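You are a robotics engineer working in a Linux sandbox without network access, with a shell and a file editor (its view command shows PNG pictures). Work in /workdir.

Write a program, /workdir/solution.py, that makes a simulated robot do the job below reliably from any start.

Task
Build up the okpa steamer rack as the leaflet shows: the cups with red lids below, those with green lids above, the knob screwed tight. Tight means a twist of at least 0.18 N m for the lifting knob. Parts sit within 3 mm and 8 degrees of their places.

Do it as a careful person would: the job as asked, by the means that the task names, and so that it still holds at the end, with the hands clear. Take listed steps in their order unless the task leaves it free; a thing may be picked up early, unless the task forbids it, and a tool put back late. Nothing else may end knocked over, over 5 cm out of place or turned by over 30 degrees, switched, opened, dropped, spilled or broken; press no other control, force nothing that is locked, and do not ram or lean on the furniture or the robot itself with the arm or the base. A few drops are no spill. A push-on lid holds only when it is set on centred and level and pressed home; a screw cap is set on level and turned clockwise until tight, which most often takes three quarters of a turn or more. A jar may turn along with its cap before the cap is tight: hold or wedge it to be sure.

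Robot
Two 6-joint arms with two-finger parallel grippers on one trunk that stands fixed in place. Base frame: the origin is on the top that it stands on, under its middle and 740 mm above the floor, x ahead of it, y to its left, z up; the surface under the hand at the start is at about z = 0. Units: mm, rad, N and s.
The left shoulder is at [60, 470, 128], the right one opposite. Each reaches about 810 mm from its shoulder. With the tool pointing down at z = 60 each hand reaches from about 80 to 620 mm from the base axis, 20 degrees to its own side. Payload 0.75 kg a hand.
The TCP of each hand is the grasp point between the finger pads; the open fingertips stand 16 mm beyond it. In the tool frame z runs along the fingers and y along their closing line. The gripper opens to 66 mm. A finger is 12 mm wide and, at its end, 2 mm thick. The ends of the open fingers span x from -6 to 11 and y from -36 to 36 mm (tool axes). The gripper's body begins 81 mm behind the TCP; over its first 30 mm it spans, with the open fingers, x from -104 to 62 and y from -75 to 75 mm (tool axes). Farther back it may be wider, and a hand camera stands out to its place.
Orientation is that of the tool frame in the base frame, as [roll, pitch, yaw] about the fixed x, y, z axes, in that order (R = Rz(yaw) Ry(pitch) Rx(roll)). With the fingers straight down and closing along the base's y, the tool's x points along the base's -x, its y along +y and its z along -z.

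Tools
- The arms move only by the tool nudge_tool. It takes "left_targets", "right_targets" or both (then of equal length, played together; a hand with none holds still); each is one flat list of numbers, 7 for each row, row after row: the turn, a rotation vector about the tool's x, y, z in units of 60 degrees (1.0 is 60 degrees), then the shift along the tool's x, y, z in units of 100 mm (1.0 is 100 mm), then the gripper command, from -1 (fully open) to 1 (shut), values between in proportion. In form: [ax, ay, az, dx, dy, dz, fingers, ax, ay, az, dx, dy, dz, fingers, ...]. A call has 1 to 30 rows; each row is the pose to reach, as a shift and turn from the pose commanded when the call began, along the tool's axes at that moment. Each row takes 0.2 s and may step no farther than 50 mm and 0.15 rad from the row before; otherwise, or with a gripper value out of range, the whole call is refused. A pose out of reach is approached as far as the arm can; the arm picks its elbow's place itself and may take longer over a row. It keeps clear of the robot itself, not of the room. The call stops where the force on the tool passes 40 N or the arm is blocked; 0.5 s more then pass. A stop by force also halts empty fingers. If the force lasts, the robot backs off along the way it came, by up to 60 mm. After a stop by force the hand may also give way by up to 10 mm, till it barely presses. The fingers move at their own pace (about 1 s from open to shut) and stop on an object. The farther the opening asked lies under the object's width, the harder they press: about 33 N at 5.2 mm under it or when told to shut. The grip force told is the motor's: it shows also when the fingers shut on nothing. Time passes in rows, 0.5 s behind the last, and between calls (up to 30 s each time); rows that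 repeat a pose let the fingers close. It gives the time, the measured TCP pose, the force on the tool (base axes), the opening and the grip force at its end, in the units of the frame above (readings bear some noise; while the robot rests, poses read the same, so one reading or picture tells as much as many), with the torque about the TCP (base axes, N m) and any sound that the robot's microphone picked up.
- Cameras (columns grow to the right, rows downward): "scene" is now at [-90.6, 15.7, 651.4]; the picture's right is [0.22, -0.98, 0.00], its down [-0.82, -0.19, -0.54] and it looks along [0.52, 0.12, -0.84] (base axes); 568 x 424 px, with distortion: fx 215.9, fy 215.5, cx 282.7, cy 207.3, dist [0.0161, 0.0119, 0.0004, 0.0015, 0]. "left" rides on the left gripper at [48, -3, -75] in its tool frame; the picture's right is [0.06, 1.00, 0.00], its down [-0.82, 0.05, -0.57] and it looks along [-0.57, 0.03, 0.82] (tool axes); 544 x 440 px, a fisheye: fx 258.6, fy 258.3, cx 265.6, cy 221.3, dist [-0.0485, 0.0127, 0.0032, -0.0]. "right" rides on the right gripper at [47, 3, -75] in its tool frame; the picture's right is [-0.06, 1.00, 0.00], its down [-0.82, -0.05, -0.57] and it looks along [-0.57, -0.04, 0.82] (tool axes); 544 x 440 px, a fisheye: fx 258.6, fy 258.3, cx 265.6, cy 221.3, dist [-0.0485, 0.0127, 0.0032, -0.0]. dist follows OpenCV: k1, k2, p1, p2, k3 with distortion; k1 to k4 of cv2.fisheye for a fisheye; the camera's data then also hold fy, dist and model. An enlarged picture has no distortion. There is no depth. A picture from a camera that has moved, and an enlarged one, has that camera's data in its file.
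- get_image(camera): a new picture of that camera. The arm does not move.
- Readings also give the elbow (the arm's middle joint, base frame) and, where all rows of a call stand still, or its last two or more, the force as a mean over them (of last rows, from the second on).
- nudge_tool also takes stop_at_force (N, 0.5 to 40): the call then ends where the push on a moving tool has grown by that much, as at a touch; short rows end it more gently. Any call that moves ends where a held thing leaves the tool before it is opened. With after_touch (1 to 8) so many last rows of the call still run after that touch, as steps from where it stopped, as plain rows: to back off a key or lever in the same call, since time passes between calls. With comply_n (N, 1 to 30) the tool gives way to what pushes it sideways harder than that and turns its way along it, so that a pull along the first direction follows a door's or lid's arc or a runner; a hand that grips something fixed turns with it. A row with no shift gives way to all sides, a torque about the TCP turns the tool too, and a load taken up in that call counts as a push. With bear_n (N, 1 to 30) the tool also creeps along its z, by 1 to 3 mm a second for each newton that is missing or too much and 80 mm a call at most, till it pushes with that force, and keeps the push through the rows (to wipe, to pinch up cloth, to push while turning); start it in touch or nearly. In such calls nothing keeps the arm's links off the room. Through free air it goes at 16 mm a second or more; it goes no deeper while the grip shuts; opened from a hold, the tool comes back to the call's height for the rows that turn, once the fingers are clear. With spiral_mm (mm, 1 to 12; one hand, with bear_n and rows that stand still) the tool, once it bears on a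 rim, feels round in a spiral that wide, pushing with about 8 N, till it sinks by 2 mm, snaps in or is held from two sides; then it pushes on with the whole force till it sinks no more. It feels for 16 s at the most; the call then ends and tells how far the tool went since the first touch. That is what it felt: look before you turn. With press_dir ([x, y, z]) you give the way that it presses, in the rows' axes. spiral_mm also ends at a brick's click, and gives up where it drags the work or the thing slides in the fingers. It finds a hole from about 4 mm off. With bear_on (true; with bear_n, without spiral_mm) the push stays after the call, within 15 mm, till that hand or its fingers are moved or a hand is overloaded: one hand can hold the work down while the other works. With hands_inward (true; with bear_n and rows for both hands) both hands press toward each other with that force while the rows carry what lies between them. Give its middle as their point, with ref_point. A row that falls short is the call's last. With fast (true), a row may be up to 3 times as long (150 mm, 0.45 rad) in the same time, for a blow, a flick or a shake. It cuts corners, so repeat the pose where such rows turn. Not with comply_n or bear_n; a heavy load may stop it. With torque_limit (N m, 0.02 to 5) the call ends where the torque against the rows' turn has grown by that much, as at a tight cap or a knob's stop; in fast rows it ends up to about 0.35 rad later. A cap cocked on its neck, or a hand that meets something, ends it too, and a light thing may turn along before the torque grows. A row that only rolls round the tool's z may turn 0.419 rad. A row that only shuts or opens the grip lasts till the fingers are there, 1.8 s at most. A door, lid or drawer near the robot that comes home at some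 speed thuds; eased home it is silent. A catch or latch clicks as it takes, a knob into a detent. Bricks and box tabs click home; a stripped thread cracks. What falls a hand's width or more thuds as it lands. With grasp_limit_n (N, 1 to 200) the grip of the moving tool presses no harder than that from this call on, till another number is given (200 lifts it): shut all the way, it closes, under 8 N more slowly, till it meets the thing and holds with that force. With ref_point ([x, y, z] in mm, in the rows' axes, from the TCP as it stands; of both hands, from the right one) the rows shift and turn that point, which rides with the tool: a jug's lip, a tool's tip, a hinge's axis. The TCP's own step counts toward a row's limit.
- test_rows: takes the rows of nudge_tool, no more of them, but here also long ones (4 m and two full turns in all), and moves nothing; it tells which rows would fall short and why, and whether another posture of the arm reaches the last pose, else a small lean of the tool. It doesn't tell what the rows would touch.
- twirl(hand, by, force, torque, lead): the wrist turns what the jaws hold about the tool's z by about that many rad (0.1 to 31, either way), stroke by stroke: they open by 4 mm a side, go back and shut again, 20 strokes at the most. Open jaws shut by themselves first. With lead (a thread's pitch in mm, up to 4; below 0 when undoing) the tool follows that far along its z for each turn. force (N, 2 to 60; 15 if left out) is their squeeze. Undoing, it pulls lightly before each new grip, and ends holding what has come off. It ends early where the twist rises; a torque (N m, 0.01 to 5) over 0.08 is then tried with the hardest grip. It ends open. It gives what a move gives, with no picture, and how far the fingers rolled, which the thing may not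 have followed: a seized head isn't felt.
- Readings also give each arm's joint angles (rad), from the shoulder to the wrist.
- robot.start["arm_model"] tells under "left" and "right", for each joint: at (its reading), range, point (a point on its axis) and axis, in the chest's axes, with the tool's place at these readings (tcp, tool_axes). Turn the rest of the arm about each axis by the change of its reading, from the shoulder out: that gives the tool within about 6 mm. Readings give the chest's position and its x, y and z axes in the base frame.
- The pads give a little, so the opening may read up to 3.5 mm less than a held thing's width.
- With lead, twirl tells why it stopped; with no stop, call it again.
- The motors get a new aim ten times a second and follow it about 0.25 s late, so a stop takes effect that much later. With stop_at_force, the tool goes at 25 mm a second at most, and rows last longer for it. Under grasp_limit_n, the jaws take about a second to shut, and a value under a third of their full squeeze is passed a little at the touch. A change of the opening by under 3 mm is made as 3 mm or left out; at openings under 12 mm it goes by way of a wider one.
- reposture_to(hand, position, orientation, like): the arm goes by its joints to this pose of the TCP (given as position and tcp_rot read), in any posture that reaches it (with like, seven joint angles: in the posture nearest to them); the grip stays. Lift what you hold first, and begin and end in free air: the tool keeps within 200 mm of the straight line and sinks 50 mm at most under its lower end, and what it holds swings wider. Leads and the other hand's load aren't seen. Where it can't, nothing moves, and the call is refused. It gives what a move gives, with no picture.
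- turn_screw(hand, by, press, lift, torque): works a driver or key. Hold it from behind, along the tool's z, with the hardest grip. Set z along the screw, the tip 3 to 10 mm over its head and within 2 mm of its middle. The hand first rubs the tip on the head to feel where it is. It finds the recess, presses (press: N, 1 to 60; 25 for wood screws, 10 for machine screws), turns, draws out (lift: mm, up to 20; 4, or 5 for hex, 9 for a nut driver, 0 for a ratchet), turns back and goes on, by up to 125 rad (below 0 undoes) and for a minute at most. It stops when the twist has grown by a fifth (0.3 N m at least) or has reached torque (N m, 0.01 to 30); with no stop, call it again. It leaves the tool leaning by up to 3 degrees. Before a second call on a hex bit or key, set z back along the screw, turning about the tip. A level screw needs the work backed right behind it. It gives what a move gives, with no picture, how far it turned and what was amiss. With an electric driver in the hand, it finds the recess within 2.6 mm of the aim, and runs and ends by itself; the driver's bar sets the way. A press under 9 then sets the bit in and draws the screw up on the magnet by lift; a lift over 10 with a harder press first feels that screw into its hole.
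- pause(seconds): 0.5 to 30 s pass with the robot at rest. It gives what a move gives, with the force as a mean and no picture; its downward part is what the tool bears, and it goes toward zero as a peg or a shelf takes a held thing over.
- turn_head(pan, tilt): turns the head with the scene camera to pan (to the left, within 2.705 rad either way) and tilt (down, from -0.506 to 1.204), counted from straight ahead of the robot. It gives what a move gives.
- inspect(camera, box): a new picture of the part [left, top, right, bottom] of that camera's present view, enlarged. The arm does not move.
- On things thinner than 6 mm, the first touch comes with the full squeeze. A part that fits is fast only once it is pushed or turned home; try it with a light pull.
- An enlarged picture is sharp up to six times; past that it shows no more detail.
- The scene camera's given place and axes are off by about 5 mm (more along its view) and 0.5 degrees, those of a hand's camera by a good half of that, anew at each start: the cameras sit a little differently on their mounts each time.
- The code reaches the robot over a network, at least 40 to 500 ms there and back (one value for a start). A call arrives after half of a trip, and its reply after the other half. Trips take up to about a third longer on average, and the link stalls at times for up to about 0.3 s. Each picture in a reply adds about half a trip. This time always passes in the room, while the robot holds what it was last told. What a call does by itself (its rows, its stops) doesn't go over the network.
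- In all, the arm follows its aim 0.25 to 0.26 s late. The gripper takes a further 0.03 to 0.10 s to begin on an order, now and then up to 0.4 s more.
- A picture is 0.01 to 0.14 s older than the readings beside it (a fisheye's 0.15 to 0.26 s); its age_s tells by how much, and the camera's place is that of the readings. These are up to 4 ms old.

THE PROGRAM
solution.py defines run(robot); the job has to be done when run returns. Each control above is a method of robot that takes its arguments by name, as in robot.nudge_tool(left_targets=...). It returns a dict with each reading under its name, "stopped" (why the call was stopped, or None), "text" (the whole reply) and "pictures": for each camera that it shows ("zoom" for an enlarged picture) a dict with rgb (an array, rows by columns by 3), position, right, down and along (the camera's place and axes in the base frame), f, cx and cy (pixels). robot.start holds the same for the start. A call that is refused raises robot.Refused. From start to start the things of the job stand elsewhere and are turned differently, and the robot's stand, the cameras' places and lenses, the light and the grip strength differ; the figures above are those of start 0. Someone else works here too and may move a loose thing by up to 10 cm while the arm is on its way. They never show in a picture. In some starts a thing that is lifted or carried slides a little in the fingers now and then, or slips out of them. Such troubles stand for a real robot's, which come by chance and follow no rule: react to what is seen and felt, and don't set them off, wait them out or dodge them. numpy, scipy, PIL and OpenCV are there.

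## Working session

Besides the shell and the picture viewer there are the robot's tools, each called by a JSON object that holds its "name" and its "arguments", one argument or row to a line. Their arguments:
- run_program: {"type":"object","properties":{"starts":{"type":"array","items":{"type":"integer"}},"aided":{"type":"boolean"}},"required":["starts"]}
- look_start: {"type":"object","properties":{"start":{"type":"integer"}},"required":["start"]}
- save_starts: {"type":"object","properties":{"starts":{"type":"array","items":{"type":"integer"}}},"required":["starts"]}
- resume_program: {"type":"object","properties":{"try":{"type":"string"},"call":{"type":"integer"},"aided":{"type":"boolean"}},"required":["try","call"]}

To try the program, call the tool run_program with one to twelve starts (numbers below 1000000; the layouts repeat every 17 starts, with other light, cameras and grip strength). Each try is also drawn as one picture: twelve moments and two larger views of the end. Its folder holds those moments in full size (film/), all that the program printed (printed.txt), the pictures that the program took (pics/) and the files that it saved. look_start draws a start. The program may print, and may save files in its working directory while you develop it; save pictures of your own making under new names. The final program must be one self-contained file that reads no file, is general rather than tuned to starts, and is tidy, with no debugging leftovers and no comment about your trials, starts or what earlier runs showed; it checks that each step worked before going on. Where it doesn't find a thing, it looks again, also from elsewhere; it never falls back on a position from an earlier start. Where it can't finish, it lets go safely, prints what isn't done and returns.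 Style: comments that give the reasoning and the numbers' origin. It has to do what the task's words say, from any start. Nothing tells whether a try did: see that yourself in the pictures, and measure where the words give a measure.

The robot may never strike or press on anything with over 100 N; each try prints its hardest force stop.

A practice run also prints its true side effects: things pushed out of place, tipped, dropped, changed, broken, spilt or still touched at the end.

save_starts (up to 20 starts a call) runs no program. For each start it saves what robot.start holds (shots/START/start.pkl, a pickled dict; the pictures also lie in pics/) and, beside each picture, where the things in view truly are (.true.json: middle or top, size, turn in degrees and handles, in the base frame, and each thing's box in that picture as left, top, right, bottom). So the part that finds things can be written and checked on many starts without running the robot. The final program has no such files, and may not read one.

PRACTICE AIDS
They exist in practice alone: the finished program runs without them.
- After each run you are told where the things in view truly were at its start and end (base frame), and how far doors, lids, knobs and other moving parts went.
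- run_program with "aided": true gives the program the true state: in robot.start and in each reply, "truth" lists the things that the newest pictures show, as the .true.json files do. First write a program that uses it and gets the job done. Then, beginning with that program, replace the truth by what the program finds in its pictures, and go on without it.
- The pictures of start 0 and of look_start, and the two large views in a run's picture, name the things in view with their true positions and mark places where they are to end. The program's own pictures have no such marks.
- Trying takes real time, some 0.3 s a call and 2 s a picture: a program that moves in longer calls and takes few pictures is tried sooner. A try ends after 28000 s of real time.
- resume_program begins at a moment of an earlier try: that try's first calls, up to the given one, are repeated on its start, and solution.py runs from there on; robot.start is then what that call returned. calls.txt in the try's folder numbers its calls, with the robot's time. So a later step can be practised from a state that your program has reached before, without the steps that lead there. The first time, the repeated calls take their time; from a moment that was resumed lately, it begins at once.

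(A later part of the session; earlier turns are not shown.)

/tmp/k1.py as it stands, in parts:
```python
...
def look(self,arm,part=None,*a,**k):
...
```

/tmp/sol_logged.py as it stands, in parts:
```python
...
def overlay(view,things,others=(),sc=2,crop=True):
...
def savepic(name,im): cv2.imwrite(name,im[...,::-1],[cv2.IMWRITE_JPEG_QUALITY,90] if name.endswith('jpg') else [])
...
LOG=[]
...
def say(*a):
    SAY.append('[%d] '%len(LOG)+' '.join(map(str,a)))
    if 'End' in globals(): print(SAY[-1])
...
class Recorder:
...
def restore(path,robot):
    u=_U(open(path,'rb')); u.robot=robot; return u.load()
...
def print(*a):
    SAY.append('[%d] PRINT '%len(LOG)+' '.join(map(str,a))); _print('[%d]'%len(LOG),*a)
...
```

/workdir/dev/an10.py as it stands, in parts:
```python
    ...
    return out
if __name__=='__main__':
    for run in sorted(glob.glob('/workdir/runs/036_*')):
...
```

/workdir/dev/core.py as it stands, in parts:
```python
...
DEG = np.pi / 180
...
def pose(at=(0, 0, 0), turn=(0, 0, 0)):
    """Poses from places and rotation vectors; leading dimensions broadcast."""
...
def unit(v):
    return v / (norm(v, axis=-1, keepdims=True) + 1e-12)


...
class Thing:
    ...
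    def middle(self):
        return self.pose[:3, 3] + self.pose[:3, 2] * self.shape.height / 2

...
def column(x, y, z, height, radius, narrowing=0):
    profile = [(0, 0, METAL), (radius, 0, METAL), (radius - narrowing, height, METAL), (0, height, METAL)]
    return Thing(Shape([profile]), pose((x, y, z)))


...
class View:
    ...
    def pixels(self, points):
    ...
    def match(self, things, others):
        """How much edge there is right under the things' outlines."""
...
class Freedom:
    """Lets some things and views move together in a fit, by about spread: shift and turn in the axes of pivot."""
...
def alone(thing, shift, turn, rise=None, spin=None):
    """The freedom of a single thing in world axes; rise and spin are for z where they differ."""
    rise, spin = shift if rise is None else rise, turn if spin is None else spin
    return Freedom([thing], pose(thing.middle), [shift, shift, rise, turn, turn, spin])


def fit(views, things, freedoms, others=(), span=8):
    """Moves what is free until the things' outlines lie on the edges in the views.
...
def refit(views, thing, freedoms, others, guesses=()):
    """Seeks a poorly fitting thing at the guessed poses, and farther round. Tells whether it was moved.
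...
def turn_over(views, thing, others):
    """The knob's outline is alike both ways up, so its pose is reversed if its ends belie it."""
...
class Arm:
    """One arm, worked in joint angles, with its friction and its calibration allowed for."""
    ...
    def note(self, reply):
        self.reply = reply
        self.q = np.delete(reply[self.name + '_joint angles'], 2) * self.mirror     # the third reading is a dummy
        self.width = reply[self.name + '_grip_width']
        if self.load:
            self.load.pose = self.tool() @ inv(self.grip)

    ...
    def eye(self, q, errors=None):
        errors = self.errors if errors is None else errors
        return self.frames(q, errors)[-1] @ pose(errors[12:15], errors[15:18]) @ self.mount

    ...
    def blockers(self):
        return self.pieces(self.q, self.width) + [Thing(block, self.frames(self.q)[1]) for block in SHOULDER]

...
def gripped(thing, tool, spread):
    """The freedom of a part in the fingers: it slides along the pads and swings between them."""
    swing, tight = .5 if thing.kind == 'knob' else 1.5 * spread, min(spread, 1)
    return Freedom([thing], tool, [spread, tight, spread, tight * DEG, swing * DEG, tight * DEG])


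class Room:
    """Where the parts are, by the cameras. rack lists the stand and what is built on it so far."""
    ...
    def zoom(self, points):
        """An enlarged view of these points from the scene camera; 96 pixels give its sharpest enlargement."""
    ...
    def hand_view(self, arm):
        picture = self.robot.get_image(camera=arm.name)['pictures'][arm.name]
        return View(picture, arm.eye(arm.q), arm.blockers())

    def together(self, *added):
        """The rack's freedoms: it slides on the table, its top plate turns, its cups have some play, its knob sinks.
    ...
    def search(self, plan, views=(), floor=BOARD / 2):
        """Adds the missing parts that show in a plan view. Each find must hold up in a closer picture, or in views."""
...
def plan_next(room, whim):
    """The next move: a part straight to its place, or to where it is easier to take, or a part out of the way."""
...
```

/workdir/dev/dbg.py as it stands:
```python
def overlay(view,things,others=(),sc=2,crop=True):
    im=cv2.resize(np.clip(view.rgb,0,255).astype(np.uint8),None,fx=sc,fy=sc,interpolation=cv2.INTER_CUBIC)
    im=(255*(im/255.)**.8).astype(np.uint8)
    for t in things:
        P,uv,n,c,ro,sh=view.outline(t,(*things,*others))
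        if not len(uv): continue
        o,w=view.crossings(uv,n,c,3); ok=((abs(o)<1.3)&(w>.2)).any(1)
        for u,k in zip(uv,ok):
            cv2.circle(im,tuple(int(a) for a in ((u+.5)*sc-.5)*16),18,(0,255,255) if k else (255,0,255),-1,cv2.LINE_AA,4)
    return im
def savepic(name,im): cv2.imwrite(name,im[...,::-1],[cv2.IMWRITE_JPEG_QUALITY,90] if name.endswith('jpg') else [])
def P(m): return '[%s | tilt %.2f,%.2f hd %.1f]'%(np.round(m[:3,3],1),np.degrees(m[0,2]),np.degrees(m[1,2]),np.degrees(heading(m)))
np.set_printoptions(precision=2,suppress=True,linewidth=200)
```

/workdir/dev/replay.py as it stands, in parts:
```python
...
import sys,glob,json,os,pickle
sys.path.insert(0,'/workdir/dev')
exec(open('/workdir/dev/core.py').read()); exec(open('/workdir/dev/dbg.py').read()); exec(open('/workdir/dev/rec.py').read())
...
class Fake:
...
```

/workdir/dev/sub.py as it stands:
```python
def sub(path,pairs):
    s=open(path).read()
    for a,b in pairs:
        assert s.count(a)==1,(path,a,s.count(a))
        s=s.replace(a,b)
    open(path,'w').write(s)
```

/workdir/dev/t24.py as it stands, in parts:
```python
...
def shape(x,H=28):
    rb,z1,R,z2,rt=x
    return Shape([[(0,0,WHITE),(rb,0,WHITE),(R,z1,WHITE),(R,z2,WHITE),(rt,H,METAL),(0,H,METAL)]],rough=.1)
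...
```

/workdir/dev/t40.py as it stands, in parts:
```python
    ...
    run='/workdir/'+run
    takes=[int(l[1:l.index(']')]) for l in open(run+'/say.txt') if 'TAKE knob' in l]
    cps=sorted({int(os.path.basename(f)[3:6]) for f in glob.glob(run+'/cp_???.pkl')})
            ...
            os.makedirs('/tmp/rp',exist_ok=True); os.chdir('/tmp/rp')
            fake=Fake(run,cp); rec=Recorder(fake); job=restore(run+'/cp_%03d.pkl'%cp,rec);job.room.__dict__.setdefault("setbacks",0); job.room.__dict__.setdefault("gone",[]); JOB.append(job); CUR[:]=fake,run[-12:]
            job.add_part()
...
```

```bash
mkdir -p /tmp/held && cd /workdir && cat > dev/held.py <<'E'
"""episodes of a carried part, from the logged runs, for trying Room.look offline"""
import sys,re; sys.path.insert(0,'/workdir/dev')
from replay import *; import replay as RP
RP.VERBOSE=0
Room.look=RP._look
def episodes(run):
    out=[]; ep=None
    for l in open(run+'/say.txt'):
        m=re.match(r'\[(\d+)\] TAKE (red cup|green cup|knob|sleeve|tier) (left|right).* lean (-?\d+)',l)
        if m: ep=dict(run=run,at=int(m[1]),kind=m[2],arm=m[3],lean=int(m[4]),looks=[]); out.append(ep)
        m=re.match(r'\[(\d+)\] look .*\| load ([\d.]+)',l)
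        if m and ep: ep['looks'].append((int(m[1]),'| stand' in l,float(m[2])))
    return [e for e in out if e['looks']]
def prepare(ep):
    cps=[int(re.search(r'cp_(\d+)',f)[1]) for f in glob.glob(ep['run']+'/cp_*.pkl') if not f.endswith('o.pkl')]
    cp=max(c for c in cps if c<=ep['at']); ep['cp']=cp
    job,fake=load(ep)
    Arm.may_reach=lambda s,t:True
    mv=plan_next(job.room,job.room.setbacks)
    lean=np.degrees(np.arctan2(np.cross(mv.grip[:3,2],mv.grip[:3,1])[2],-mv.grip[2,2]))
    if mv.arm.name!=ep['arm'] or mv.thing.kind!=ep['kind'] or abs(lean-ep['lean'])>1: return None
    ep.update(grip=mv.grip,thing=job.room.things.index(mv.thing)); return ep
def load(ep):
    fake=Fake(ep['run'],ep['cp']); rec=Recorder(fake); LOG[:]=fake.log[:fake.i]
    return restore(ep['run']+'/cp_%03d.pkl'%ep['cp'],rec),fake
def play(ep,look,each=None):
    job,fake=load(ep); room=job.room; arm=[a for a in room.arms if a.name==ep['arm']][0]
    thing=room.things[ep['thing']]; arm.load,arm.grip=thing,ep['grip']; rows=[]
    for k,(n,rack,old) in enumerate(ep['looks']):
        for a in room.arms: a.note([r for name,kw,r in fake.log[:n-2] if a.name+'_joint angles' in r][-1])
        fake.i=n-2
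        try: look(room,arm,thing,2 if k==0 else .5,rack)
        except Trouble as e: print('trouble',e); break
        at=inv(arm.grip); rows.append((n,thing.support,*(at[:3,3]+at[:3,2]*thing.shape.height/2),*(at[:3,2]/DEG)))
        if each: each(room,arm,thing,n)
    return np.array(rows)
if __name__=='__main__':
    os.chdir('/tmp/rp'); part=int(sys.argv[1]); eps=[]
    runs=sorted(r for k in('036','038','042','046') for r in glob.glob('/workdir/runs/%s_start*'%k))
    for i,run in list(enumerate(runs))[part::2]:
        for j,ep in enumerate(episodes(run)):
            if ep['kind'] in('knob','sleeve') or (i+j)%5==0:
                try: ep=prepare(ep)
                except Exception as e: print(run,repr(e)); ep=None
                if ep: eps.append(ep)
    pickle.dump(eps,open('/tmp/held/eps%d.pkl'%part,'wb')); print(len(eps))
E
mkdir -p /tmp/rp; export OMP_NUM_THREADS=1; (time python3 dev/held.py 0) 2>&1 | tail -8 & (python3 dev/held.py 1 2>&1 | tail -5); wait
```

```text
87

real	1m47.512s
user	1m38.282s
sys	0m3.196s
/workdir/runs/038_start139 Trouble('no grip takes the sleeve anywhere')
77
```

```bash
cd /workdir && cat > dev/held2.py <<'E'
import sys; sys.path.insert(0,'/workdir/dev')
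from held import *
import held as H
def make(mode):
    def look(self, arm, part=None, doubt=.5, rack=False):
        hand, tool = self.hand_view(arm), arm.tool()
        parts = held = [part]
        things = self.rack * rack + parts
        views = [hand, self.zoom(np.vstack([thing.skin for thing in things]))]
        freedoms = [Freedom([hand, *held], pose(tool[:3, 3]), [2] * 3 + [.4 * DEG] * 3)]
        freedoms += self.together() if rack else []
        def own(spread): return [gripped(thing, tool, spread) for thing in parts]
        if mode=='old' or doubt>1:
            fit(views, things, freedoms + own(doubt), self.things, 16)
        elif mode=='rigid':
            fit(views, things, freedoms, self.things, 16)
            fit(views, things, freedoms + own(doubt), self.things, 5)
        elif mode=='rigid3':
            fit(views, things, freedoms, self.things, 16)
            fit(views, things, freedoms + own(doubt), self.things, 3)
        elif mode=='rackfirst':
            fit(views, self.rack*rack or things, freedoms, self.things, 16)
            fit(views, things, freedoms + own(doubt), self.things, 5)
        elif mode=='rackfirst3':
            fit(views, self.rack*rack or things, freedoms, self.things, 16)
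            fit(views, things, freedoms + own(doubt), self.things, 3)
        if refit(views, part, own, self.things, []):
            fit(views, things, freedoms + own(1), self.things, 5)
        turn_over(views, part, self.things)
        arm.grip = inv(part.pose) @ tool
        LAST.update(views=views,things=things,others=self.things)
    return look
eps=sum((pickle.load(open('/tmp/held/eps%d.pkl'%i,'rb')) for i in(0,1)),[])
if __name__=='__main__':
    os.chdir('/tmp/rp')
    kinds=sys.argv[1].split(',')
    for mode in sys.argv[2:]:
        res={(e['run'][-12:],e['at'],e['kind']):play(e,make(mode)) for e in eps if e['kind'].split()[-1] in kinds}
        pickle.dump(res,open('/tmp/held/%s_%s.pkl'%(sys.argv[1],mode),'wb'))
        for kind in kinds:
            R=[r for k,r in res.items() if k[2].endswith(kind) and len(r)>1]
            s=np.concatenate([r[1:,1] for r in R]); j=np.concatenate([norm(np.diff(r[1:,2:5],axis=0),axis=1) for r in R])
            print(mode,kind,len(R),len(s),'support',np.percentile(s,[0,2,5,10,25,50]).round(2),'mean %.3f'%s.mean(),'jitter',np.percentile(j,[50,75,90,97,100]).round(2),[(k[0],round(r[1:,1].min(),2)) for k,r in res.items() if k[2].endswith(kind) and len(r)>1 and r[1:,1].min()<.75],flush=True)
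E
export OMP_NUM_THREADS=1; python3 dev/held2.py knob old rigid rigid3 & python3 dev/held2.py knob rackfirst rackfirst3; wait
```

```text
old knob 43 196 support [0.49 0.58 0.62 0.7  0.8  0.89] mean 0.865 jitter [0.69 0.99 1.4  2.78 8.71] [('036_start120', np.float64(0.52)), ('038_start134', np.float64(0.72)), ('038_start140', np.float64(0.49)), ('042_start158', np.float64(0.75)), ('036_start121', np.float64(0.73)), ('036_start125', np.float64(0.75)), ('042_start167', np.float64(0.75)), ('046_start186', np.float64(0.57))]
rackfirst knob 43 196 support [0.44 0.56 0.62 0.71 0.79 0.89] mean 0.861 jitter [0.67 1.01 1.46 2.86 8.72] [('036_start120', np.float64(0.51)), ('038_start134', np.float64(0.71)), ('038_start138', np.float64(0.75)), ('038_start140', np.float64(0.44)), ('042_start158', np.float64(0.74)), ('036_start121', np.float64(0.71)), ('036_start125', np.float64(0.74)), ('046_start186', np.float64(0.56))]
Still running in the background as job /tmp/bash_jobs.1000/a4fa6a20c4c7 (pid 16109).
```

```bash
cd /workdir && cat > dev/held3.py <<'E'
import sys; sys.path.insert(0,'/workdir/dev')
from held2 import *
os.chdir('/tmp/rp')
mode,name,out=sys.argv[1:4]; pick=list(map(int,sys.argv[4:]))
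ep=[e for e in eps if e['kind']=='knob' and e['run'].endswith(name)][-1]
ims=[]
def each(room,arm,part,n):
    col=[]; sup=[]
    for v in LAST['views']:
        im=overlay(v,[part],LAST['others'],3); c=(v.pixels(part.middle[None])[0]*3).astype(int)
        im=np.pad(im,((400,400),(400,400),(0,0)))[c[1]+400-180:c[1]+400+180,c[0]+400-180:c[0]+400+180]
        col.append((255*(im/255.)**.7).astype(np.uint8))
    ims.append(np.vstack(col))
print(play(ep,make(mode),each))
savepic(out,np.hstack([ims[i] for i in pick if i<len(ims)]))
E
export OMP_NUM_THREADS=1; python3 dev/held3.py rackfirst 046_start186 /tmp/k1.png 0 1 2 3 4; python3 dev/held3.py rackfirst 036_start120 /tmp/k2.png 0 1 2 3 4;  python3 dev/held3.py rackfirst 038_start140 /tmp/k3.png 0 1 2 3 4; cat /tmp/bash_jobs.1000/a4fa6a20c4c7/stdout | cut -c1-130
```

```text
[[507.     0.96   9.05  -0.28   2.3  -46.93  -0.31 -32.87]
 [511.     0.71   8.99  -1.82   1.92 -46.99   0.15 -32.78]
 [515.     0.71   9.32  -1.51   2.37 -47.17   0.41 -32.53]
 [522.     0.74   9.55  -0.79   2.81 -47.38  -0.52 -32.22]
 [527.     0.64   9.78  -1.16   2.83 -47.69  -0.1  -31.75]
 [547.     0.58   9.77  -0.84   2.63 -47.9    0.1  -31.43]
 [565.     0.71   9.06  -1.4    3.95 -48.08  -0.18 -31.16]
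 [569.     0.64   9.19  -1.85   2.73 -48.2   -0.96 -30.95]
 [572.     0.56   9.57  -1.52   2.78 -48.43  -0.75 -30.61]
 [580.     0.64   8.64  -1.72   1.73 -48.58  -1.81 -30.32]
 [587.     0.62   8.68  -1.87   1.05 -48.71  -1.86 -30.11]
 [595.     0.6    5.92  -0.88   3.24 -49.11  -1.02 -29.5 ]
 [603.     0.57   8.34  -1.65   3.36 -49.17  -0.49 -29.41]]
[[1084.      0.57    8.76    0.13    4.07  -40.58   -0.74  -40.44]
 [1088.      0.51   12.02   -0.55    8.48  -40.51    0.08  -40.52]
 [1092.      0.98   17.82   -1.38   14.94  -41.59    1.02  -39.39]
 [1099.      0.96   18.61   -1.21   15.74  -41.94    1.01  -39.03]
 [1106.      0.97   17.99   -1.76   15.79  -42.07    1.05  -38.88]
 [1179.      0.72   19.02   -1.95   17.43  -41.55    0.82  -39.44]
 [1187.      0.77   17.28   -1.46   15.05  -41.02    0.31  -40.  ]
 [1195.      0.62   16.93   -2.12   14.8   -40.86    0.23  -40.17]
 [1203.      0.62   17.16   -2.2    15.31  -40.81   -0.06  -40.22]
 [1211.      0.62   17.45   -2.24   15.87  -40.67   -0.31  -40.36]
 [1254.      0.75   16.63    0.29   14.5   -40.42   -1.09  -40.6 ]
 [1258.      0.69   16.53   -0.06   14.38  -40.57   -0.77  -40.45]
 [1263.      0.7    16.56    0.06   14.69  -40.64   -0.63  -40.38]
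 [1268.      0.62   16.76    0.19   14.99  -40.74   -0.49  -40.28]]
[[622.     0.91   4.51   1.6    5.43 -40.51  -0.36 -40.52]
 [626.     0.99   4.51   0.03   5.54 -40.67  -0.11 -40.36]
 [630.     0.99   4.58  -0.69   5.54 -40.78  -0.01 -40.25]
 [634.     0.96   4.66  -0.69   5.71 -40.76   0.1  -40.26]]
old knob 43 196 support [0.49 0.58 0.62 0.7  0.8  0.89] mean 0.865 jitter [0.69 0.99 1.4  2.78 8.71] [('036_start120', np.float64(
rackfirst knob 43 196 support [0.44 0.56 0.62 0.71 0.79 0.89] mean 0.861 jitter [0.67 1.01 1.46 2.86 8.72] [('036_start120', np.fl
rigid knob 43 196 support [0.48 0.57 0.62 0.7  0.8  0.89] mean 0.863 jitter [0.69 1.02 1.5  2.8  8.8 ] [('036_start120', np.float6
```

View /tmp/k1.png

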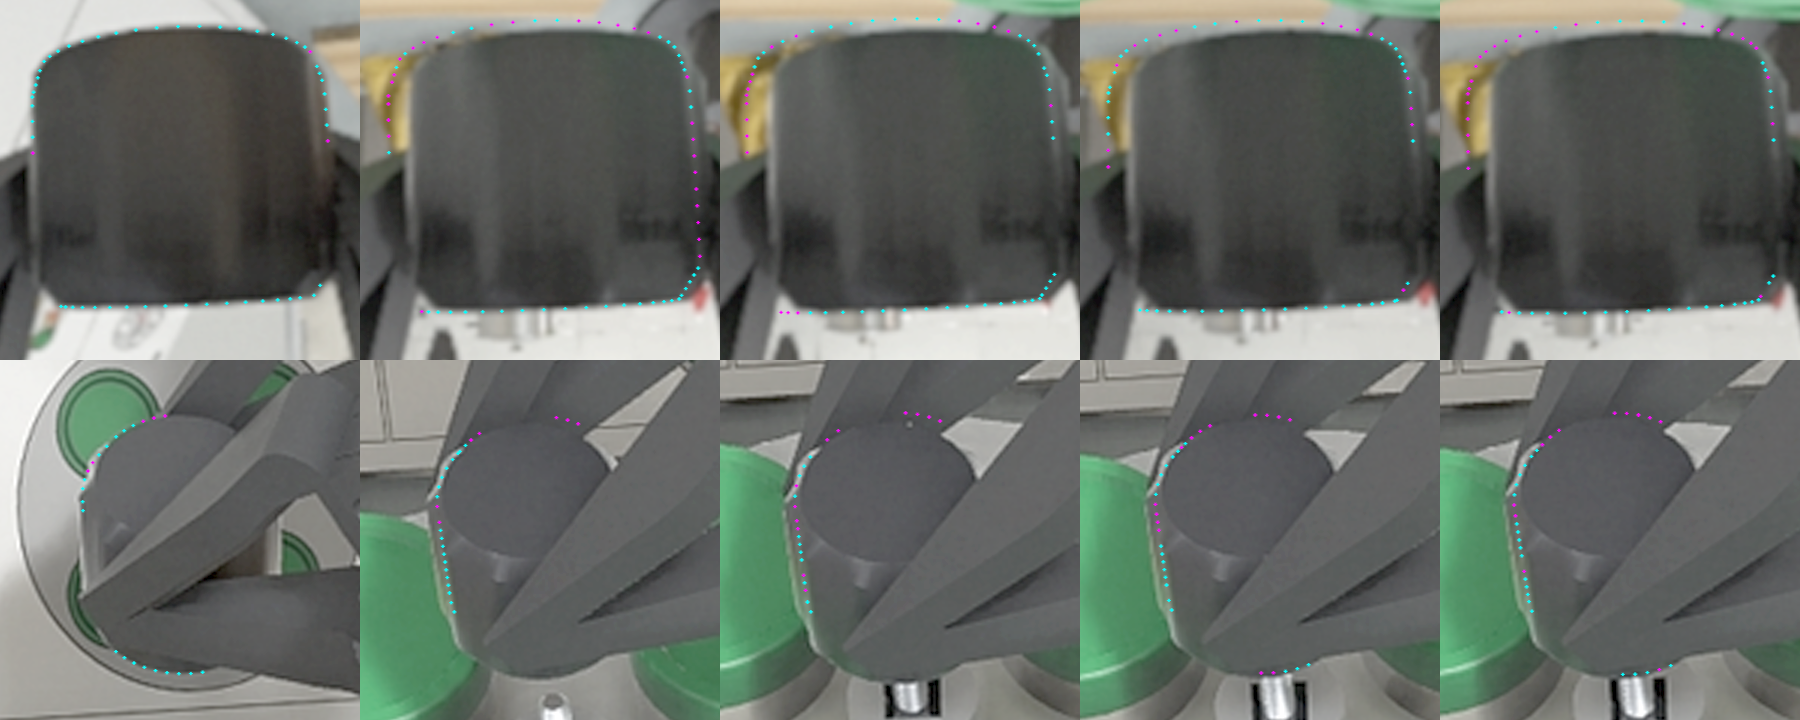

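View /tmp/k2.png

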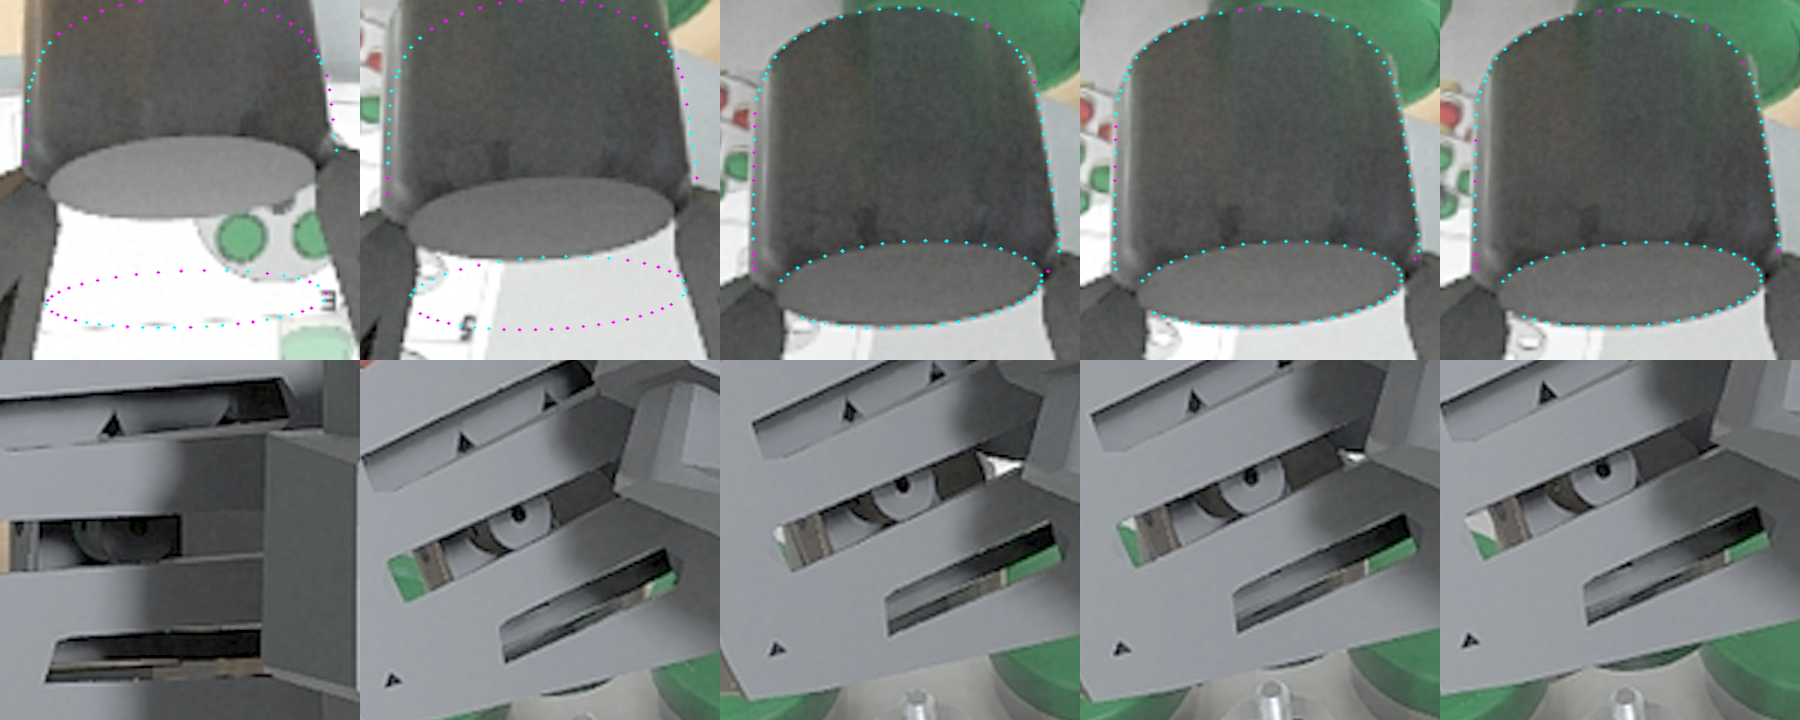

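View /tmp/k3.png

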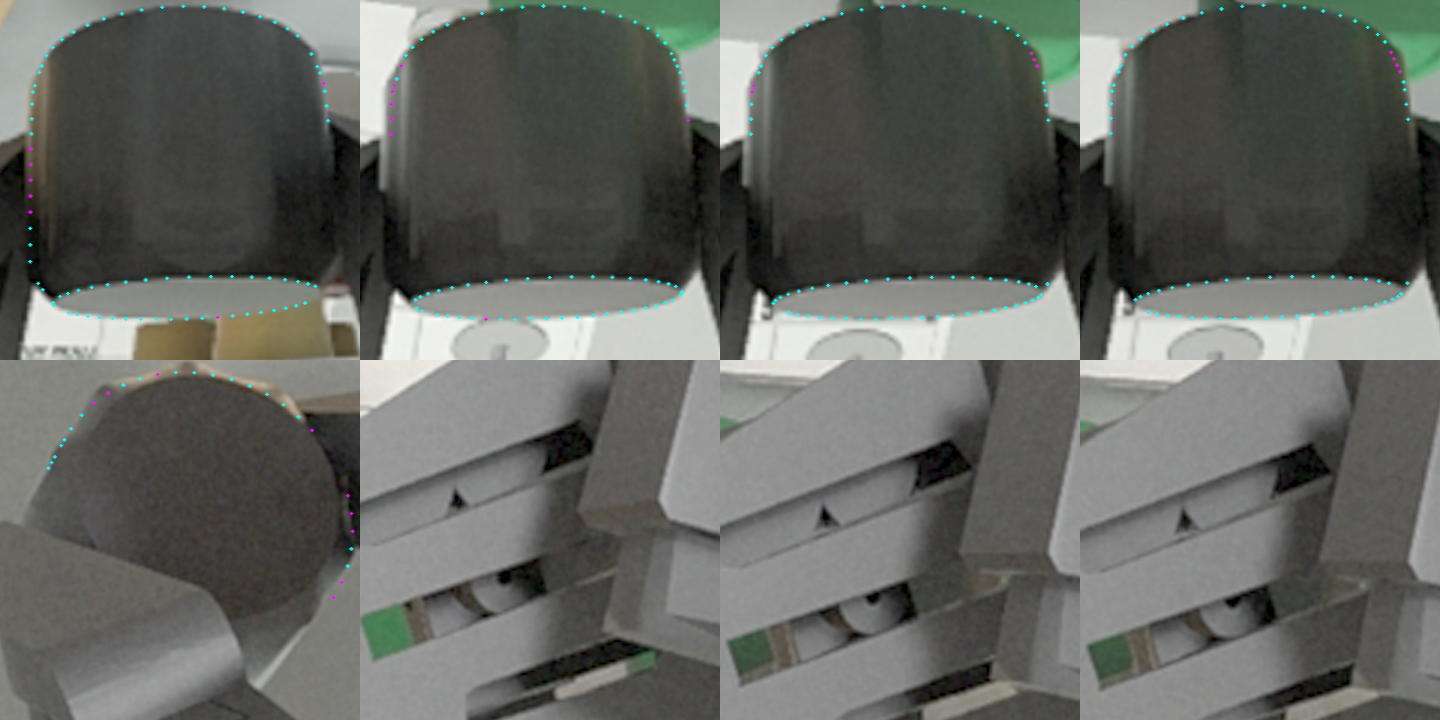

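```bash
cd /workdir && kill -- -$(cat /tmp/bash_jobs.1000/a4fa6a20c4c7/pid) 2>/dev/null; PYTHONPATH=$PYTHONPATH:dev python3 - <<'E'
from sub import sub
sub('dev/held2.py',[("""        parts = held = [part]
""","""        parts = held = [part]
        if doubt>1: arm.true_grip=arm.grip
        if 'carry' in mode: part.pose=tool@inv(arm.true_grip)
"""),("if mode=='old' or doubt>1:","if mode in('old','carry') or doubt>1:"),("elif mode=='rigid':","elif mode in('rigid','carryrigid'):"),
("""        arm.grip = inv(part.pose) @ tool
""","""        arm.grip = inv(part.pose) @ tool
        arm.true_grip = inv(arm.eye(arm.q) @ inv(hand.pose) @ part.pose) @ tool
"""),("round(r[1:,1].min(),2))","float(round(r[1:,1].min(),2)))")])
sub('dev/held.py',[("at=inv(arm.grip);","at=inv(arm.true_grip);")])
E
export OMP_NUM_THREADS=1; python3 dev/held2.py knob carry & python3 dev/held2.py knob carryrigid; wait
```

```text
carry knob 43 196 support [0.46 0.58 0.62 0.71 0.79 0.89] mean 0.865 jitter [0.07 0.16 0.28 1.43 8.95] [('036_start120', 0.52), ('038_start134', 0.71), ('038_start138', 0.74), ('038_start140', 0.46), ('036_start121', 0.74), ('036_start125', 0.73), ('046_start186', 0.59)]
carryrigid knob 43 196 support [0.51 0.55 0.64 0.71 0.8  0.89] mean 0.866 jitter [0.08 0.18 0.31 1.42 8.97] [('036_start120', 0.51), ('038_start134', 0.72), ('038_start138', 0.73), ('038_start140', 0.53), ('036_start121', 0.72), ('036_start125', 0.73), ('046_start186', 0.55)]
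```

```bash
cd /workdir && export OMP_NUM_THREADS=1; python3 dev/held3.py carry 046_start186 /tmp/k1.png 0 1 2 3 5 & python3 dev/held3.py carryrigid 046_start186 /tmp/k2.png 0 1 2 3 5 > /tmp/o2.txt; wait; cat /tmp/o2.txt
```

```text
[[507.     0.96   6.49   0.17   4.59 -46.92  -0.31 -32.89]
 [511.     0.77   7.77  -1.77   2.55 -46.79  -0.12 -33.07]
 [515.     0.7    8.02  -1.72   2.42 -46.77  -0.3  -33.1 ]
 [522.     0.75   8.22  -1.7    2.3  -46.75  -0.51 -33.13]
 [527.     0.71   8.31  -1.78   2.12 -46.7   -0.6  -33.19]
 [547.     0.61   8.17  -1.66   2.22 -46.66  -0.79 -33.24]
 [565.     0.7    8.11  -1.62   2.29 -46.68  -0.85 -33.22]
 [569.     0.66   8.2   -1.86   2.15 -46.67  -0.95 -33.23]
 [572.     0.68   8.48  -2.     1.86 -46.66  -0.99 -33.23]
 [580.     0.64   8.01  -2.02   1.52 -46.82  -1.11 -33.01]
 [587.     0.59   7.86  -2.04   1.39 -46.94  -1.2  -32.84]
 [595.     0.6    4.76  -0.82   3.83 -47.36  -1.14 -32.23]
 [603.     0.6    6.06  -0.27   4.09 -47.12  -0.92 -32.59]]
[[507.     0.96   6.49   0.17   4.59 -46.92  -0.31 -32.89]
 [511.     0.77   7.82  -1.8    2.48 -46.81  -0.07 -33.04]
 [515.     0.71   8.14  -1.76   2.28 -46.79  -0.25 -33.07]
 [522.     0.73   8.29  -1.7    2.19 -46.75  -0.46 -33.12]
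 [527.     0.73   8.61  -2.02   1.66 -46.59  -0.89 -33.33]
 [547.     0.64   8.22  -1.65   2.19 -46.59  -1.49 -33.32]
 [565.     0.71   8.08  -1.75   2.34 -46.61  -1.47 -33.29]
 [569.     0.65   8.13  -1.88   2.21 -46.6   -1.44 -33.31]
 [572.     0.68   8.44  -2.09   1.92 -46.62  -1.41 -33.27]
 [580.     0.64   8.01  -2.03   1.54 -46.79  -1.48 -33.04]
 [587.     0.55   7.82  -2.02   1.42 -46.9   -1.52 -32.88]
 [595.     0.62   4.71  -0.87   3.89 -47.31  -1.25 -32.29]
 [603.     0.56   5.94  -0.23   4.37 -47.1   -1.08 -32.6 ]]
```

View /tmp/k1.png

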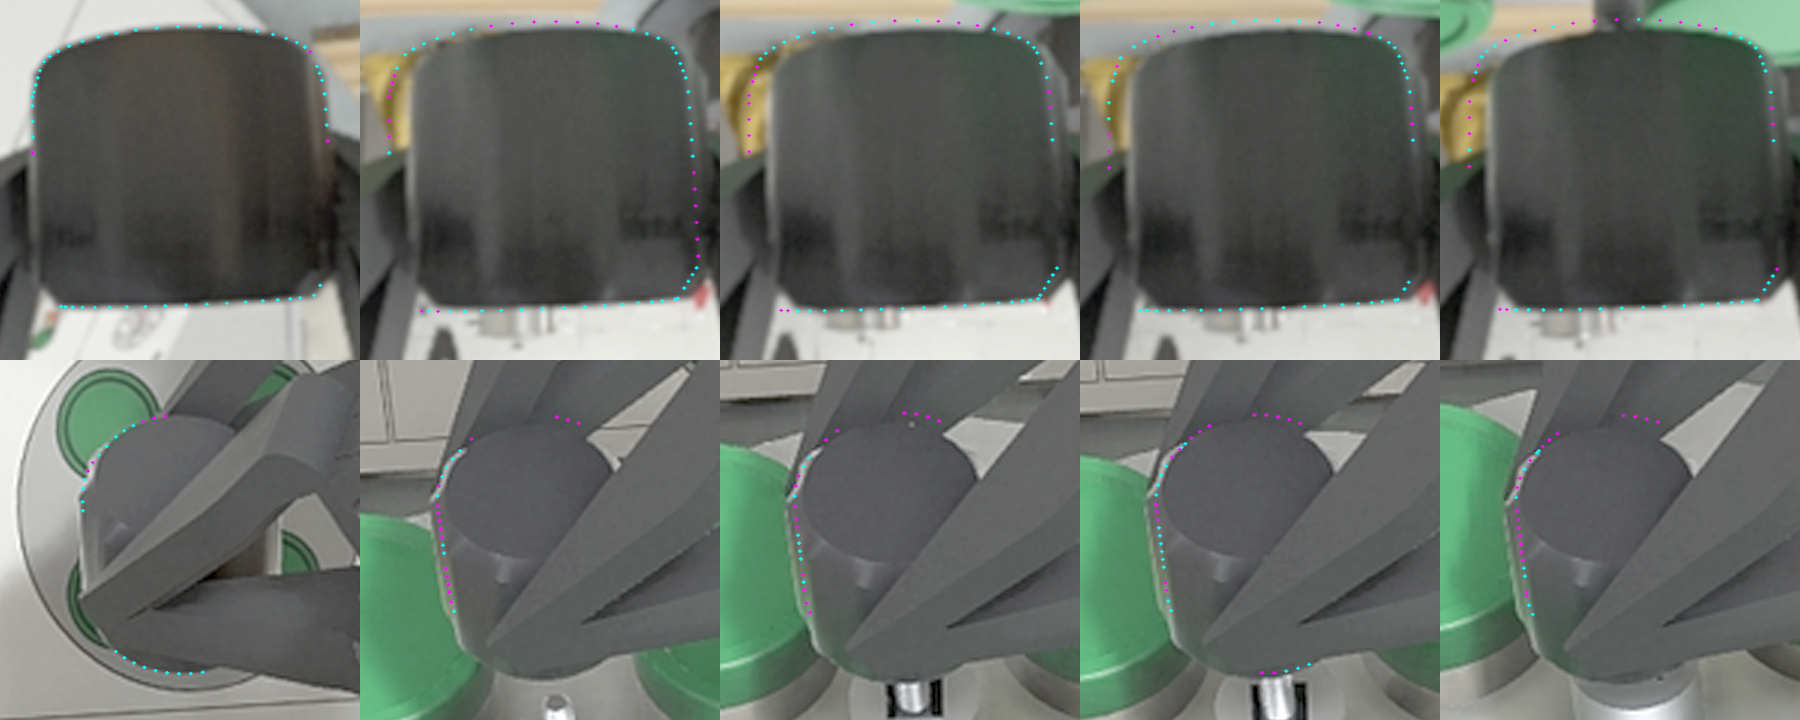

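```bash
cd /workdir && cat > /tmp/k4.py <<'E'
import sys; sys.path.insert(0,'/workdir/dev')
from held2 import *
import held2
os.chdir('/tmp/rp')
ep=[e for e in eps if e['kind']=='knob' and e['run'].endswith(sys.argv[1])][-1]; ep['looks']=ep['looks'][:3]
ims=[]
def shot(views,part,others):
    col=[]
    for v in views:
        im=overlay(v,[part],others,3); c=(v.pixels(part.middle[None])[0]*3).astype(int)
        im=np.pad(im,((400,400),(400,400),(0,0)))[c[1]+400-180:c[1]+400+180,c[0]+400-180:c[0]+400+180]
        col.append((255*(im/255.)**.7).astype(np.uint8))
    ims.append(np.vstack(col))
_r=held2.refit
def refit(views,part,own,others,g):
    s=part.support; shot(views,part,others); r=_r(views,part,own,others,g); print('before %.2f after %.2f'%(s,part.support),r)
    if r: shot(views,part,others)
    return r
held2.refit=refit
print(play(ep,make('carryrigid')))
savepic('/tmp/k1.png',np.hstack(ims))
E
python3 /tmp/k4.py 046_start186
```

```text
before 0.96 after 0.96 False
before 0.62 after 0.73 True
before 0.71 after 0.71 False
[[507.     0.96   6.49   0.17   4.59 -46.92  -0.31 -32.89]
 [511.     0.77   7.82  -1.8    2.48 -46.81  -0.07 -33.04]
 [515.     0.71   8.11  -1.75   2.31 -46.78  -0.24 -33.08]]
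```

View /tmp/k1.png

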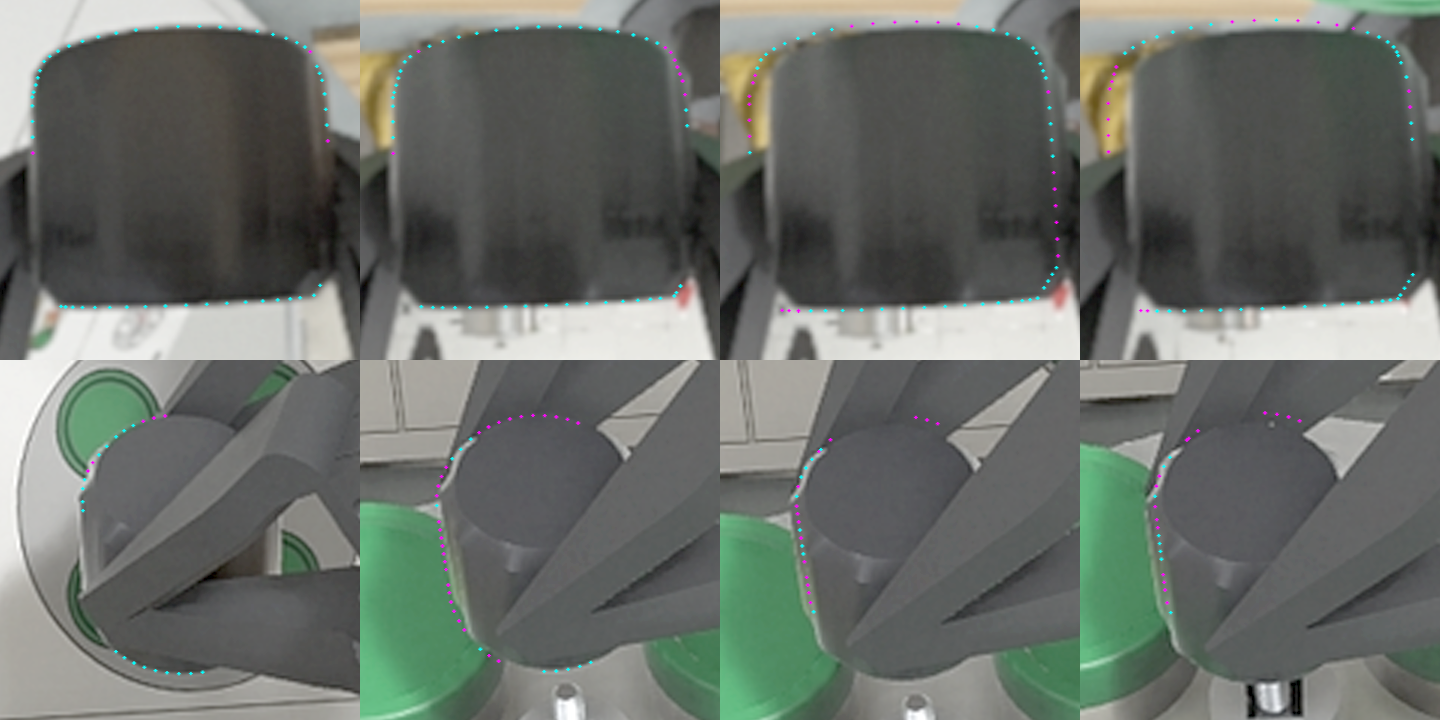

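```bash
cd /workdir && PYTHONPATH=$PYTHONPATH:dev python3 - <<'E'
from sub import sub
sub('dev/held2.py',[("""        freedoms = [Freedom([hand, *held]""","""        if 'hand' in mode: views[1].blockers.append(column(*part.middle - 25 * Z, 50, 25))
        freedoms = [Freedom([hand, *held]"""),("if mode in('old','carry') or doubt>1:","if mode in('old','carry','hand','carryhand') or doubt>1:"),("elif mode in('rigid','carryrigid'):","elif mode in('rigid','carryrigid','carryrigidhand'):")])
sub('dev/held.py',[("*(at[:3,2]/DEG)))","*(at[:3,2]/DEG),*(inv(room.rack[0].pose)@thing.pose)[:3,3]))")])
E
export OMP_NUM_THREADS=1; python3 dev/held2.py knob carryhand & python3 dev/held2.py knob carry; wait
```

```text
carryhand knob 43 196 support [0.52 0.67 0.75 0.83 0.92 0.97] mean 0.936 jitter [0.06 0.1  0.23 1.06 8.95] [('036_start120', 0.52), ('038_start140', 0.67), ('042_start165', 0.73)]
carry knob 43 196 support [0.46 0.58 0.62 0.71 0.79 0.89] mean 0.865 jitter [0.07 0.16 0.28 1.43 8.95] [('036_start120', 0.52), ('038_start134', 0.71), ('038_start138', 0.74), ('038_start140', 0.46), ('036_start121', 0.74), ('036_start125', 0.73), ('046_start186', 0.59)]
```

```bash
cd /workdir && python3 - <<'E'
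import pickle,numpy as np
np.set_printoptions(precision=2,suppress=True,linewidth=200)
A=pickle.load(open('/tmp/held/knob_carry.pkl','rb')); B=pickle.load(open('/tmp/held/knob_carryhand.pkl','rb'))
D=[]
for k in A:
    a,b=A[k],B[k]
    if len(a)<2: continue
    d=b[1:,8:11]-a[1:,8:11]; t=b[1:,2:5]-a[1:,2:5]
    if abs(d).max()>.05:
        print(k[0],'lean %.0f'%np.degrees(np.arctan2(-a[0,5],-a[0,7])),'sup both %.2f hand %.2f'%(a[1:,1].mean(),b[1:,1].mean()),'xy diff %.2f z %.2f'%(np.hypot(*d[-1,:2]),d[-1,2]),'tool',t[-1],'y in tool both %.2f hand %.2f'%(a[-1,3],b[-1,3]))
for k in B:
    if k[0].endswith(('165','140')): print(k); print(B[k][:,:8])
E
```

```text
036_start120 lean 45 sup both 0.90 hand 0.99 xy diff 1.09 z -0.17 tool [-0.06  0.03  0.12] y in tool both 0.30 hand 0.33
036_start120 lean 45 sup both 0.91 hand 0.97 xy diff 0.23 z 0.50 tool [-0.06 -0.02  0.11] y in tool both 0.58 hand 0.57
036_start120 lean 45 sup both 0.91 hand 0.98 xy diff 0.46 z 0.10 tool [-0.02  0.01  0.04] y in tool both 0.73 hand 0.74
036_start120 lean 45 sup both 0.75 hand 0.75 xy diff 0.26 z 0.09 tool [ 0.07 -0.06 -0.19] y in tool both 0.28 hand 0.22
036_start124 lean 45 sup both 0.80 hand 0.95 xy diff 0.16 z -0.03 tool [-0.1  -0.    0.17] y in tool both 0.08 hand 0.07
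036_start126 lean 15 sup both 0.87 hand 0.93 xy diff 0.47 z -0.31 tool [-0.19  0.21  0.28] y in tool both 0.18 hand 0.39
038_start134 lean 30 sup both 0.78 hand 0.91 xy diff 0.46 z -0.23 tool [-0.18 -0.02  0.29] y in tool both 0.42 hand 0.41
038_start136 lean 55 sup both 0.97 hand 0.98 xy diff 0.51 z -0.12 tool [-0.18  0.02  0.35] y in tool both -0.01 hand 0.01
038_start138 lean 45 sup both 0.75 hand 0.95 xy diff 0.33 z -0.07 tool [-0.16 -0.06  0.24] y in tool both 0.78 hand 0.72
038_start140 lean -45 sup both 0.53 hand 0.80 xy diff 2.30 z 0.22 tool [ 0.01 -1.11  1.37] y in tool both 1.75 hand 0.63
038_start142 lean 30 sup both 0.80 hand 0.88 xy diff 0.72 z -0.33 tool [-0.28  0.03  0.42] y in tool both 0.51 hand 0.54
042_start158 lean 45 sup both 0.78 hand 0.98 xy diff 0.31 z -0.08 tool [-0.13 -0.03  0.22] y in tool both -0.37 hand -0.40
042_start160 lean 15 sup both 0.85 hand 0.83 xy diff 0.46 z -0.41 tool [-0.19  0.12  0.33] y in tool both 0.38 hand 0.49
046_start182 lean 15 sup both 0.84 hand 0.81 xy diff 0.53 z -0.40 tool [-0.27  0.04  0.38] y in tool both 0.20 hand 0.24
036_start121 lean 45 sup both 0.76 hand 0.97 xy diff 0.21 z -0.06 tool [-0.09 -0.01  0.15] y in tool both 0.34 hand 0.33
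036_start125 lean 30 sup both 0.77 hand 0.86 xy diff 0.71 z -0.32 tool [-0.32  0.17  0.49] y in tool both 0.02 hand 0.19
038_start133 lean 45 sup both 0.76 hand 1.00 xy diff 0.60 z -0.16 tool [-0.25  0.03  0.39] y in tool both 0.47 hand 0.49
038_start135 lean -15 sup both 0.97 hand 0.96 xy diff 1.49 z 0.52 tool [ 0.43  0.01 -0.66] y in tool both 0.01 hand 0.02
038_start135 lean 15 sup both 0.90 hand 0.92 xy diff 0.26 z -0.19 tool [-0.04 -0.09  0.12] y in tool both 0.22 hand 0.13
038_start137 lean 45 sup both 0.85 hand 0.95 xy diff 0.37 z -0.14 tool [-0.1   0.05  0.17] y in tool both 0.00 hand 0.05
038_start141 lean 45 sup both 0.90 hand 1.00 xy diff 0.54 z -0.17 tool [-0.2   0.01  0.36] y in tool both -0.21 hand -0.20
038_start146 lean 45 sup both 0.95 hand 0.98 xy diff 0.46 z -0.14 tool [-0.15 -0.01  0.27] y in tool both -0.15 hand -0.16
042_start159 lean 30 sup both 0.81 hand 0.93 xy diff 0.63 z -0.26 tool [-0.27  0.05  0.38] y in tool both 0.28 hand 0.33
042_start161 lean 45 sup both 0.98 hand 0.99 xy diff 0.20 z -0.05 tool [-0.08 -0.    0.12] y in tool both 0.29 hand 0.29
042_start163 lean 30 sup both 0.92 hand 0.95 xy diff 0.37 z -0.19 tool [-0.15 -0.02  0.25] y in tool both -0.26 hand -0.28
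042_start165 lean 15 sup both 0.82 hand 0.77 xy diff 0.96 z -0.65 tool [-0.51  0.01  0.69] y in tool both 0.40 hand 0.41
042_start167 lean 30 sup both 0.77 hand 0.91 xy diff 0.68 z -0.36 tool [-0.25 -0.03  0.42] y in tool both 0.54 hand 0.51
046_start186 lean 55 sup both 0.67 hand 0.86 xy diff 1.49 z -0.47 tool [-0.12  0.14  0.15] y in tool both -0.27 hand -0.13
('038_start140', 504, 'knob')
[[516.     0.74  -4.39   0.2   10.19  40.52   0.06 -40.51]
 [520.     0.75  -4.52   0.54  10.14  40.54   0.02 -40.49]
 [524.     0.89  -4.41   0.64  10.28  40.49   0.01 -40.54]
 [542.     0.87  -4.42   0.66  10.42  40.43   0.03 -40.6 ]
 [560.     0.67  -4.8    0.63  10.11  40.5    0.05 -40.53]]
('038_start140', 609, 'knob')
[[622.     0.97   4.39   0.57   4.99 -40.52  -0.3  -40.51]
 [626.     0.97   4.76   0.51   4.78 -40.71  -0.25 -40.32]
 [630.     1.     4.86   0.47   4.63 -40.78  -0.25 -40.25]
 [634.     1.     4.93   0.4    4.49 -40.8   -0.19 -40.22]]
('042_start165', 506, 'knob')
[[519.     1.     1.03   0.36   9.56 -14.86  -0.12 -55.33]
 [523.     0.81   1.01   0.48   9.47 -14.86  -0.19 -55.33]
 [527.     0.73   0.97   0.45   9.49 -14.86  -0.22 -55.33]
 [533.     0.76   1.01   0.41   9.47 -14.89  -0.25 -55.33]]
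```

```bash
cd /workdir && cat > dev/held4.py <<'E'
import sys; sys.path.insert(0,'/workdir/dev')
from held import *
os.chdir('/tmp/rp')
runs=sorted(r for k in('036','038','042','046') for r in glob.glob('/workdir/runs/%s_start*'%k))[int(sys.argv[1])::2]
out=[]
for run in runs:
    L=open(run+'/say.txt').read().split('\n')
    acc=[i for i,l in enumerate(L) if 'ACCEPT? knob' in l]
    if not acc: continue
    i=acc[-1]; n0=int(re.match(r'\[(\d+)',L[i])[1])
    if not os.path.exists(run+'/cp_%03d.pkl'%n0): continue
    looks=[(int(m[1]),m[2]) for l in L[i-1:] for m in [re.match(r'\[(\d+)\] look (l|r) .*\| stand .*\| knob',l)] if m][:3]
    job,fake=load(dict(run=run,cp=n0)); room=job.room; knob=room.rack.pop()
    for k,(n,a) in enumerate(looks):
        arm=[x for x in room.arms if x.name[0]==a][0]
        for x in room.arms: x.note([r for name,kw,r in fake.log[:n-2] if x.name+'_joint angles' in r][-1])
        fake.i=n-2
        hand,tool=room.hand_view(arm),arm.tool(); views=[hand,room.zoom(knob.skin)]
        for span in(16,5): fit(views,room.rack,[Freedom([hand],pose(tool[:3,3]),[2]*3+[.4*DEG]*3),*room.together()],room.things,span)
        knob.pose=room.rack[0].pose@pose(150*Z)
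        for span in(8,5): fit([hand],[knob],[alone(knob,2,.3*DEG)],room.things,span)
        off=(knob.pose-room.rack[0].pose@pose(150*Z))[:3,3]; ray=knob.middle-hand.pose[:3,3]; h=unit(ray*(1,1,0))
        out.append((k,norm(ray),np.degrees(np.arccos(-unit(ray)[2])),off@h,off@np.cross(Z,h),off[2],knob.support))
pickle.dump(out,open('/tmp/held/cal%s.pkl'%sys.argv[1],'wb'))
E
export OMP_NUM_THREADS=1; python3 dev/held4.py 0 & python3 dev/held4.py 1; wait; python3 - <<'E'
import pickle,numpy as np
np.set_printoptions(precision=2,suppress=True,linewidth=200)
a=np.array(sum((pickle.load(open('/tmp/held/cal%d.pkl'%i,'rb')) for i in(0,1)),[]))
print('k dist angle away side z support')
for k in range(3):
    b=a[a[:,0]==k]; print(len(b),np.median(b,0),'sd',b[:,3:6].std(0))
b=a[a[:,0]==0]
for lo,hi in((0,45),(45,60),(60,90)):
    c=b[(b[:,2]>=lo)&(b[:,2]<hi)]; print(lo,hi,len(c),np.median(c,0),c[:,3:6].std(0))
E
```

```text
k dist angle away side z support
38 [  0.   108.05  55.73   0.47  -0.01  -0.33   0.89] sd [0.53 0.22 0.45]
38 [  1.   133.52  27.56   1.56  -0.02  -2.25   0.94] sd [0.36 0.38 0.55]
38 [  2.   110.06  29.     1.09  -0.01  -1.35   0.95] sd [0.32 0.39 0.36]
0 45 10 [  0.   119.5   38.25   0.98   0.07  -1.05   0.91] [0.36 0.24 0.34]
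45 60 24 [  0.   105.56  56.25   0.31  -0.01  -0.24   0.9 ] [0.52 0.19 0.36]
60 90 4 [  0.   105.62  63.54   0.56  -0.03  -0.21   0.86] [0.52 0.26 0.13]
```

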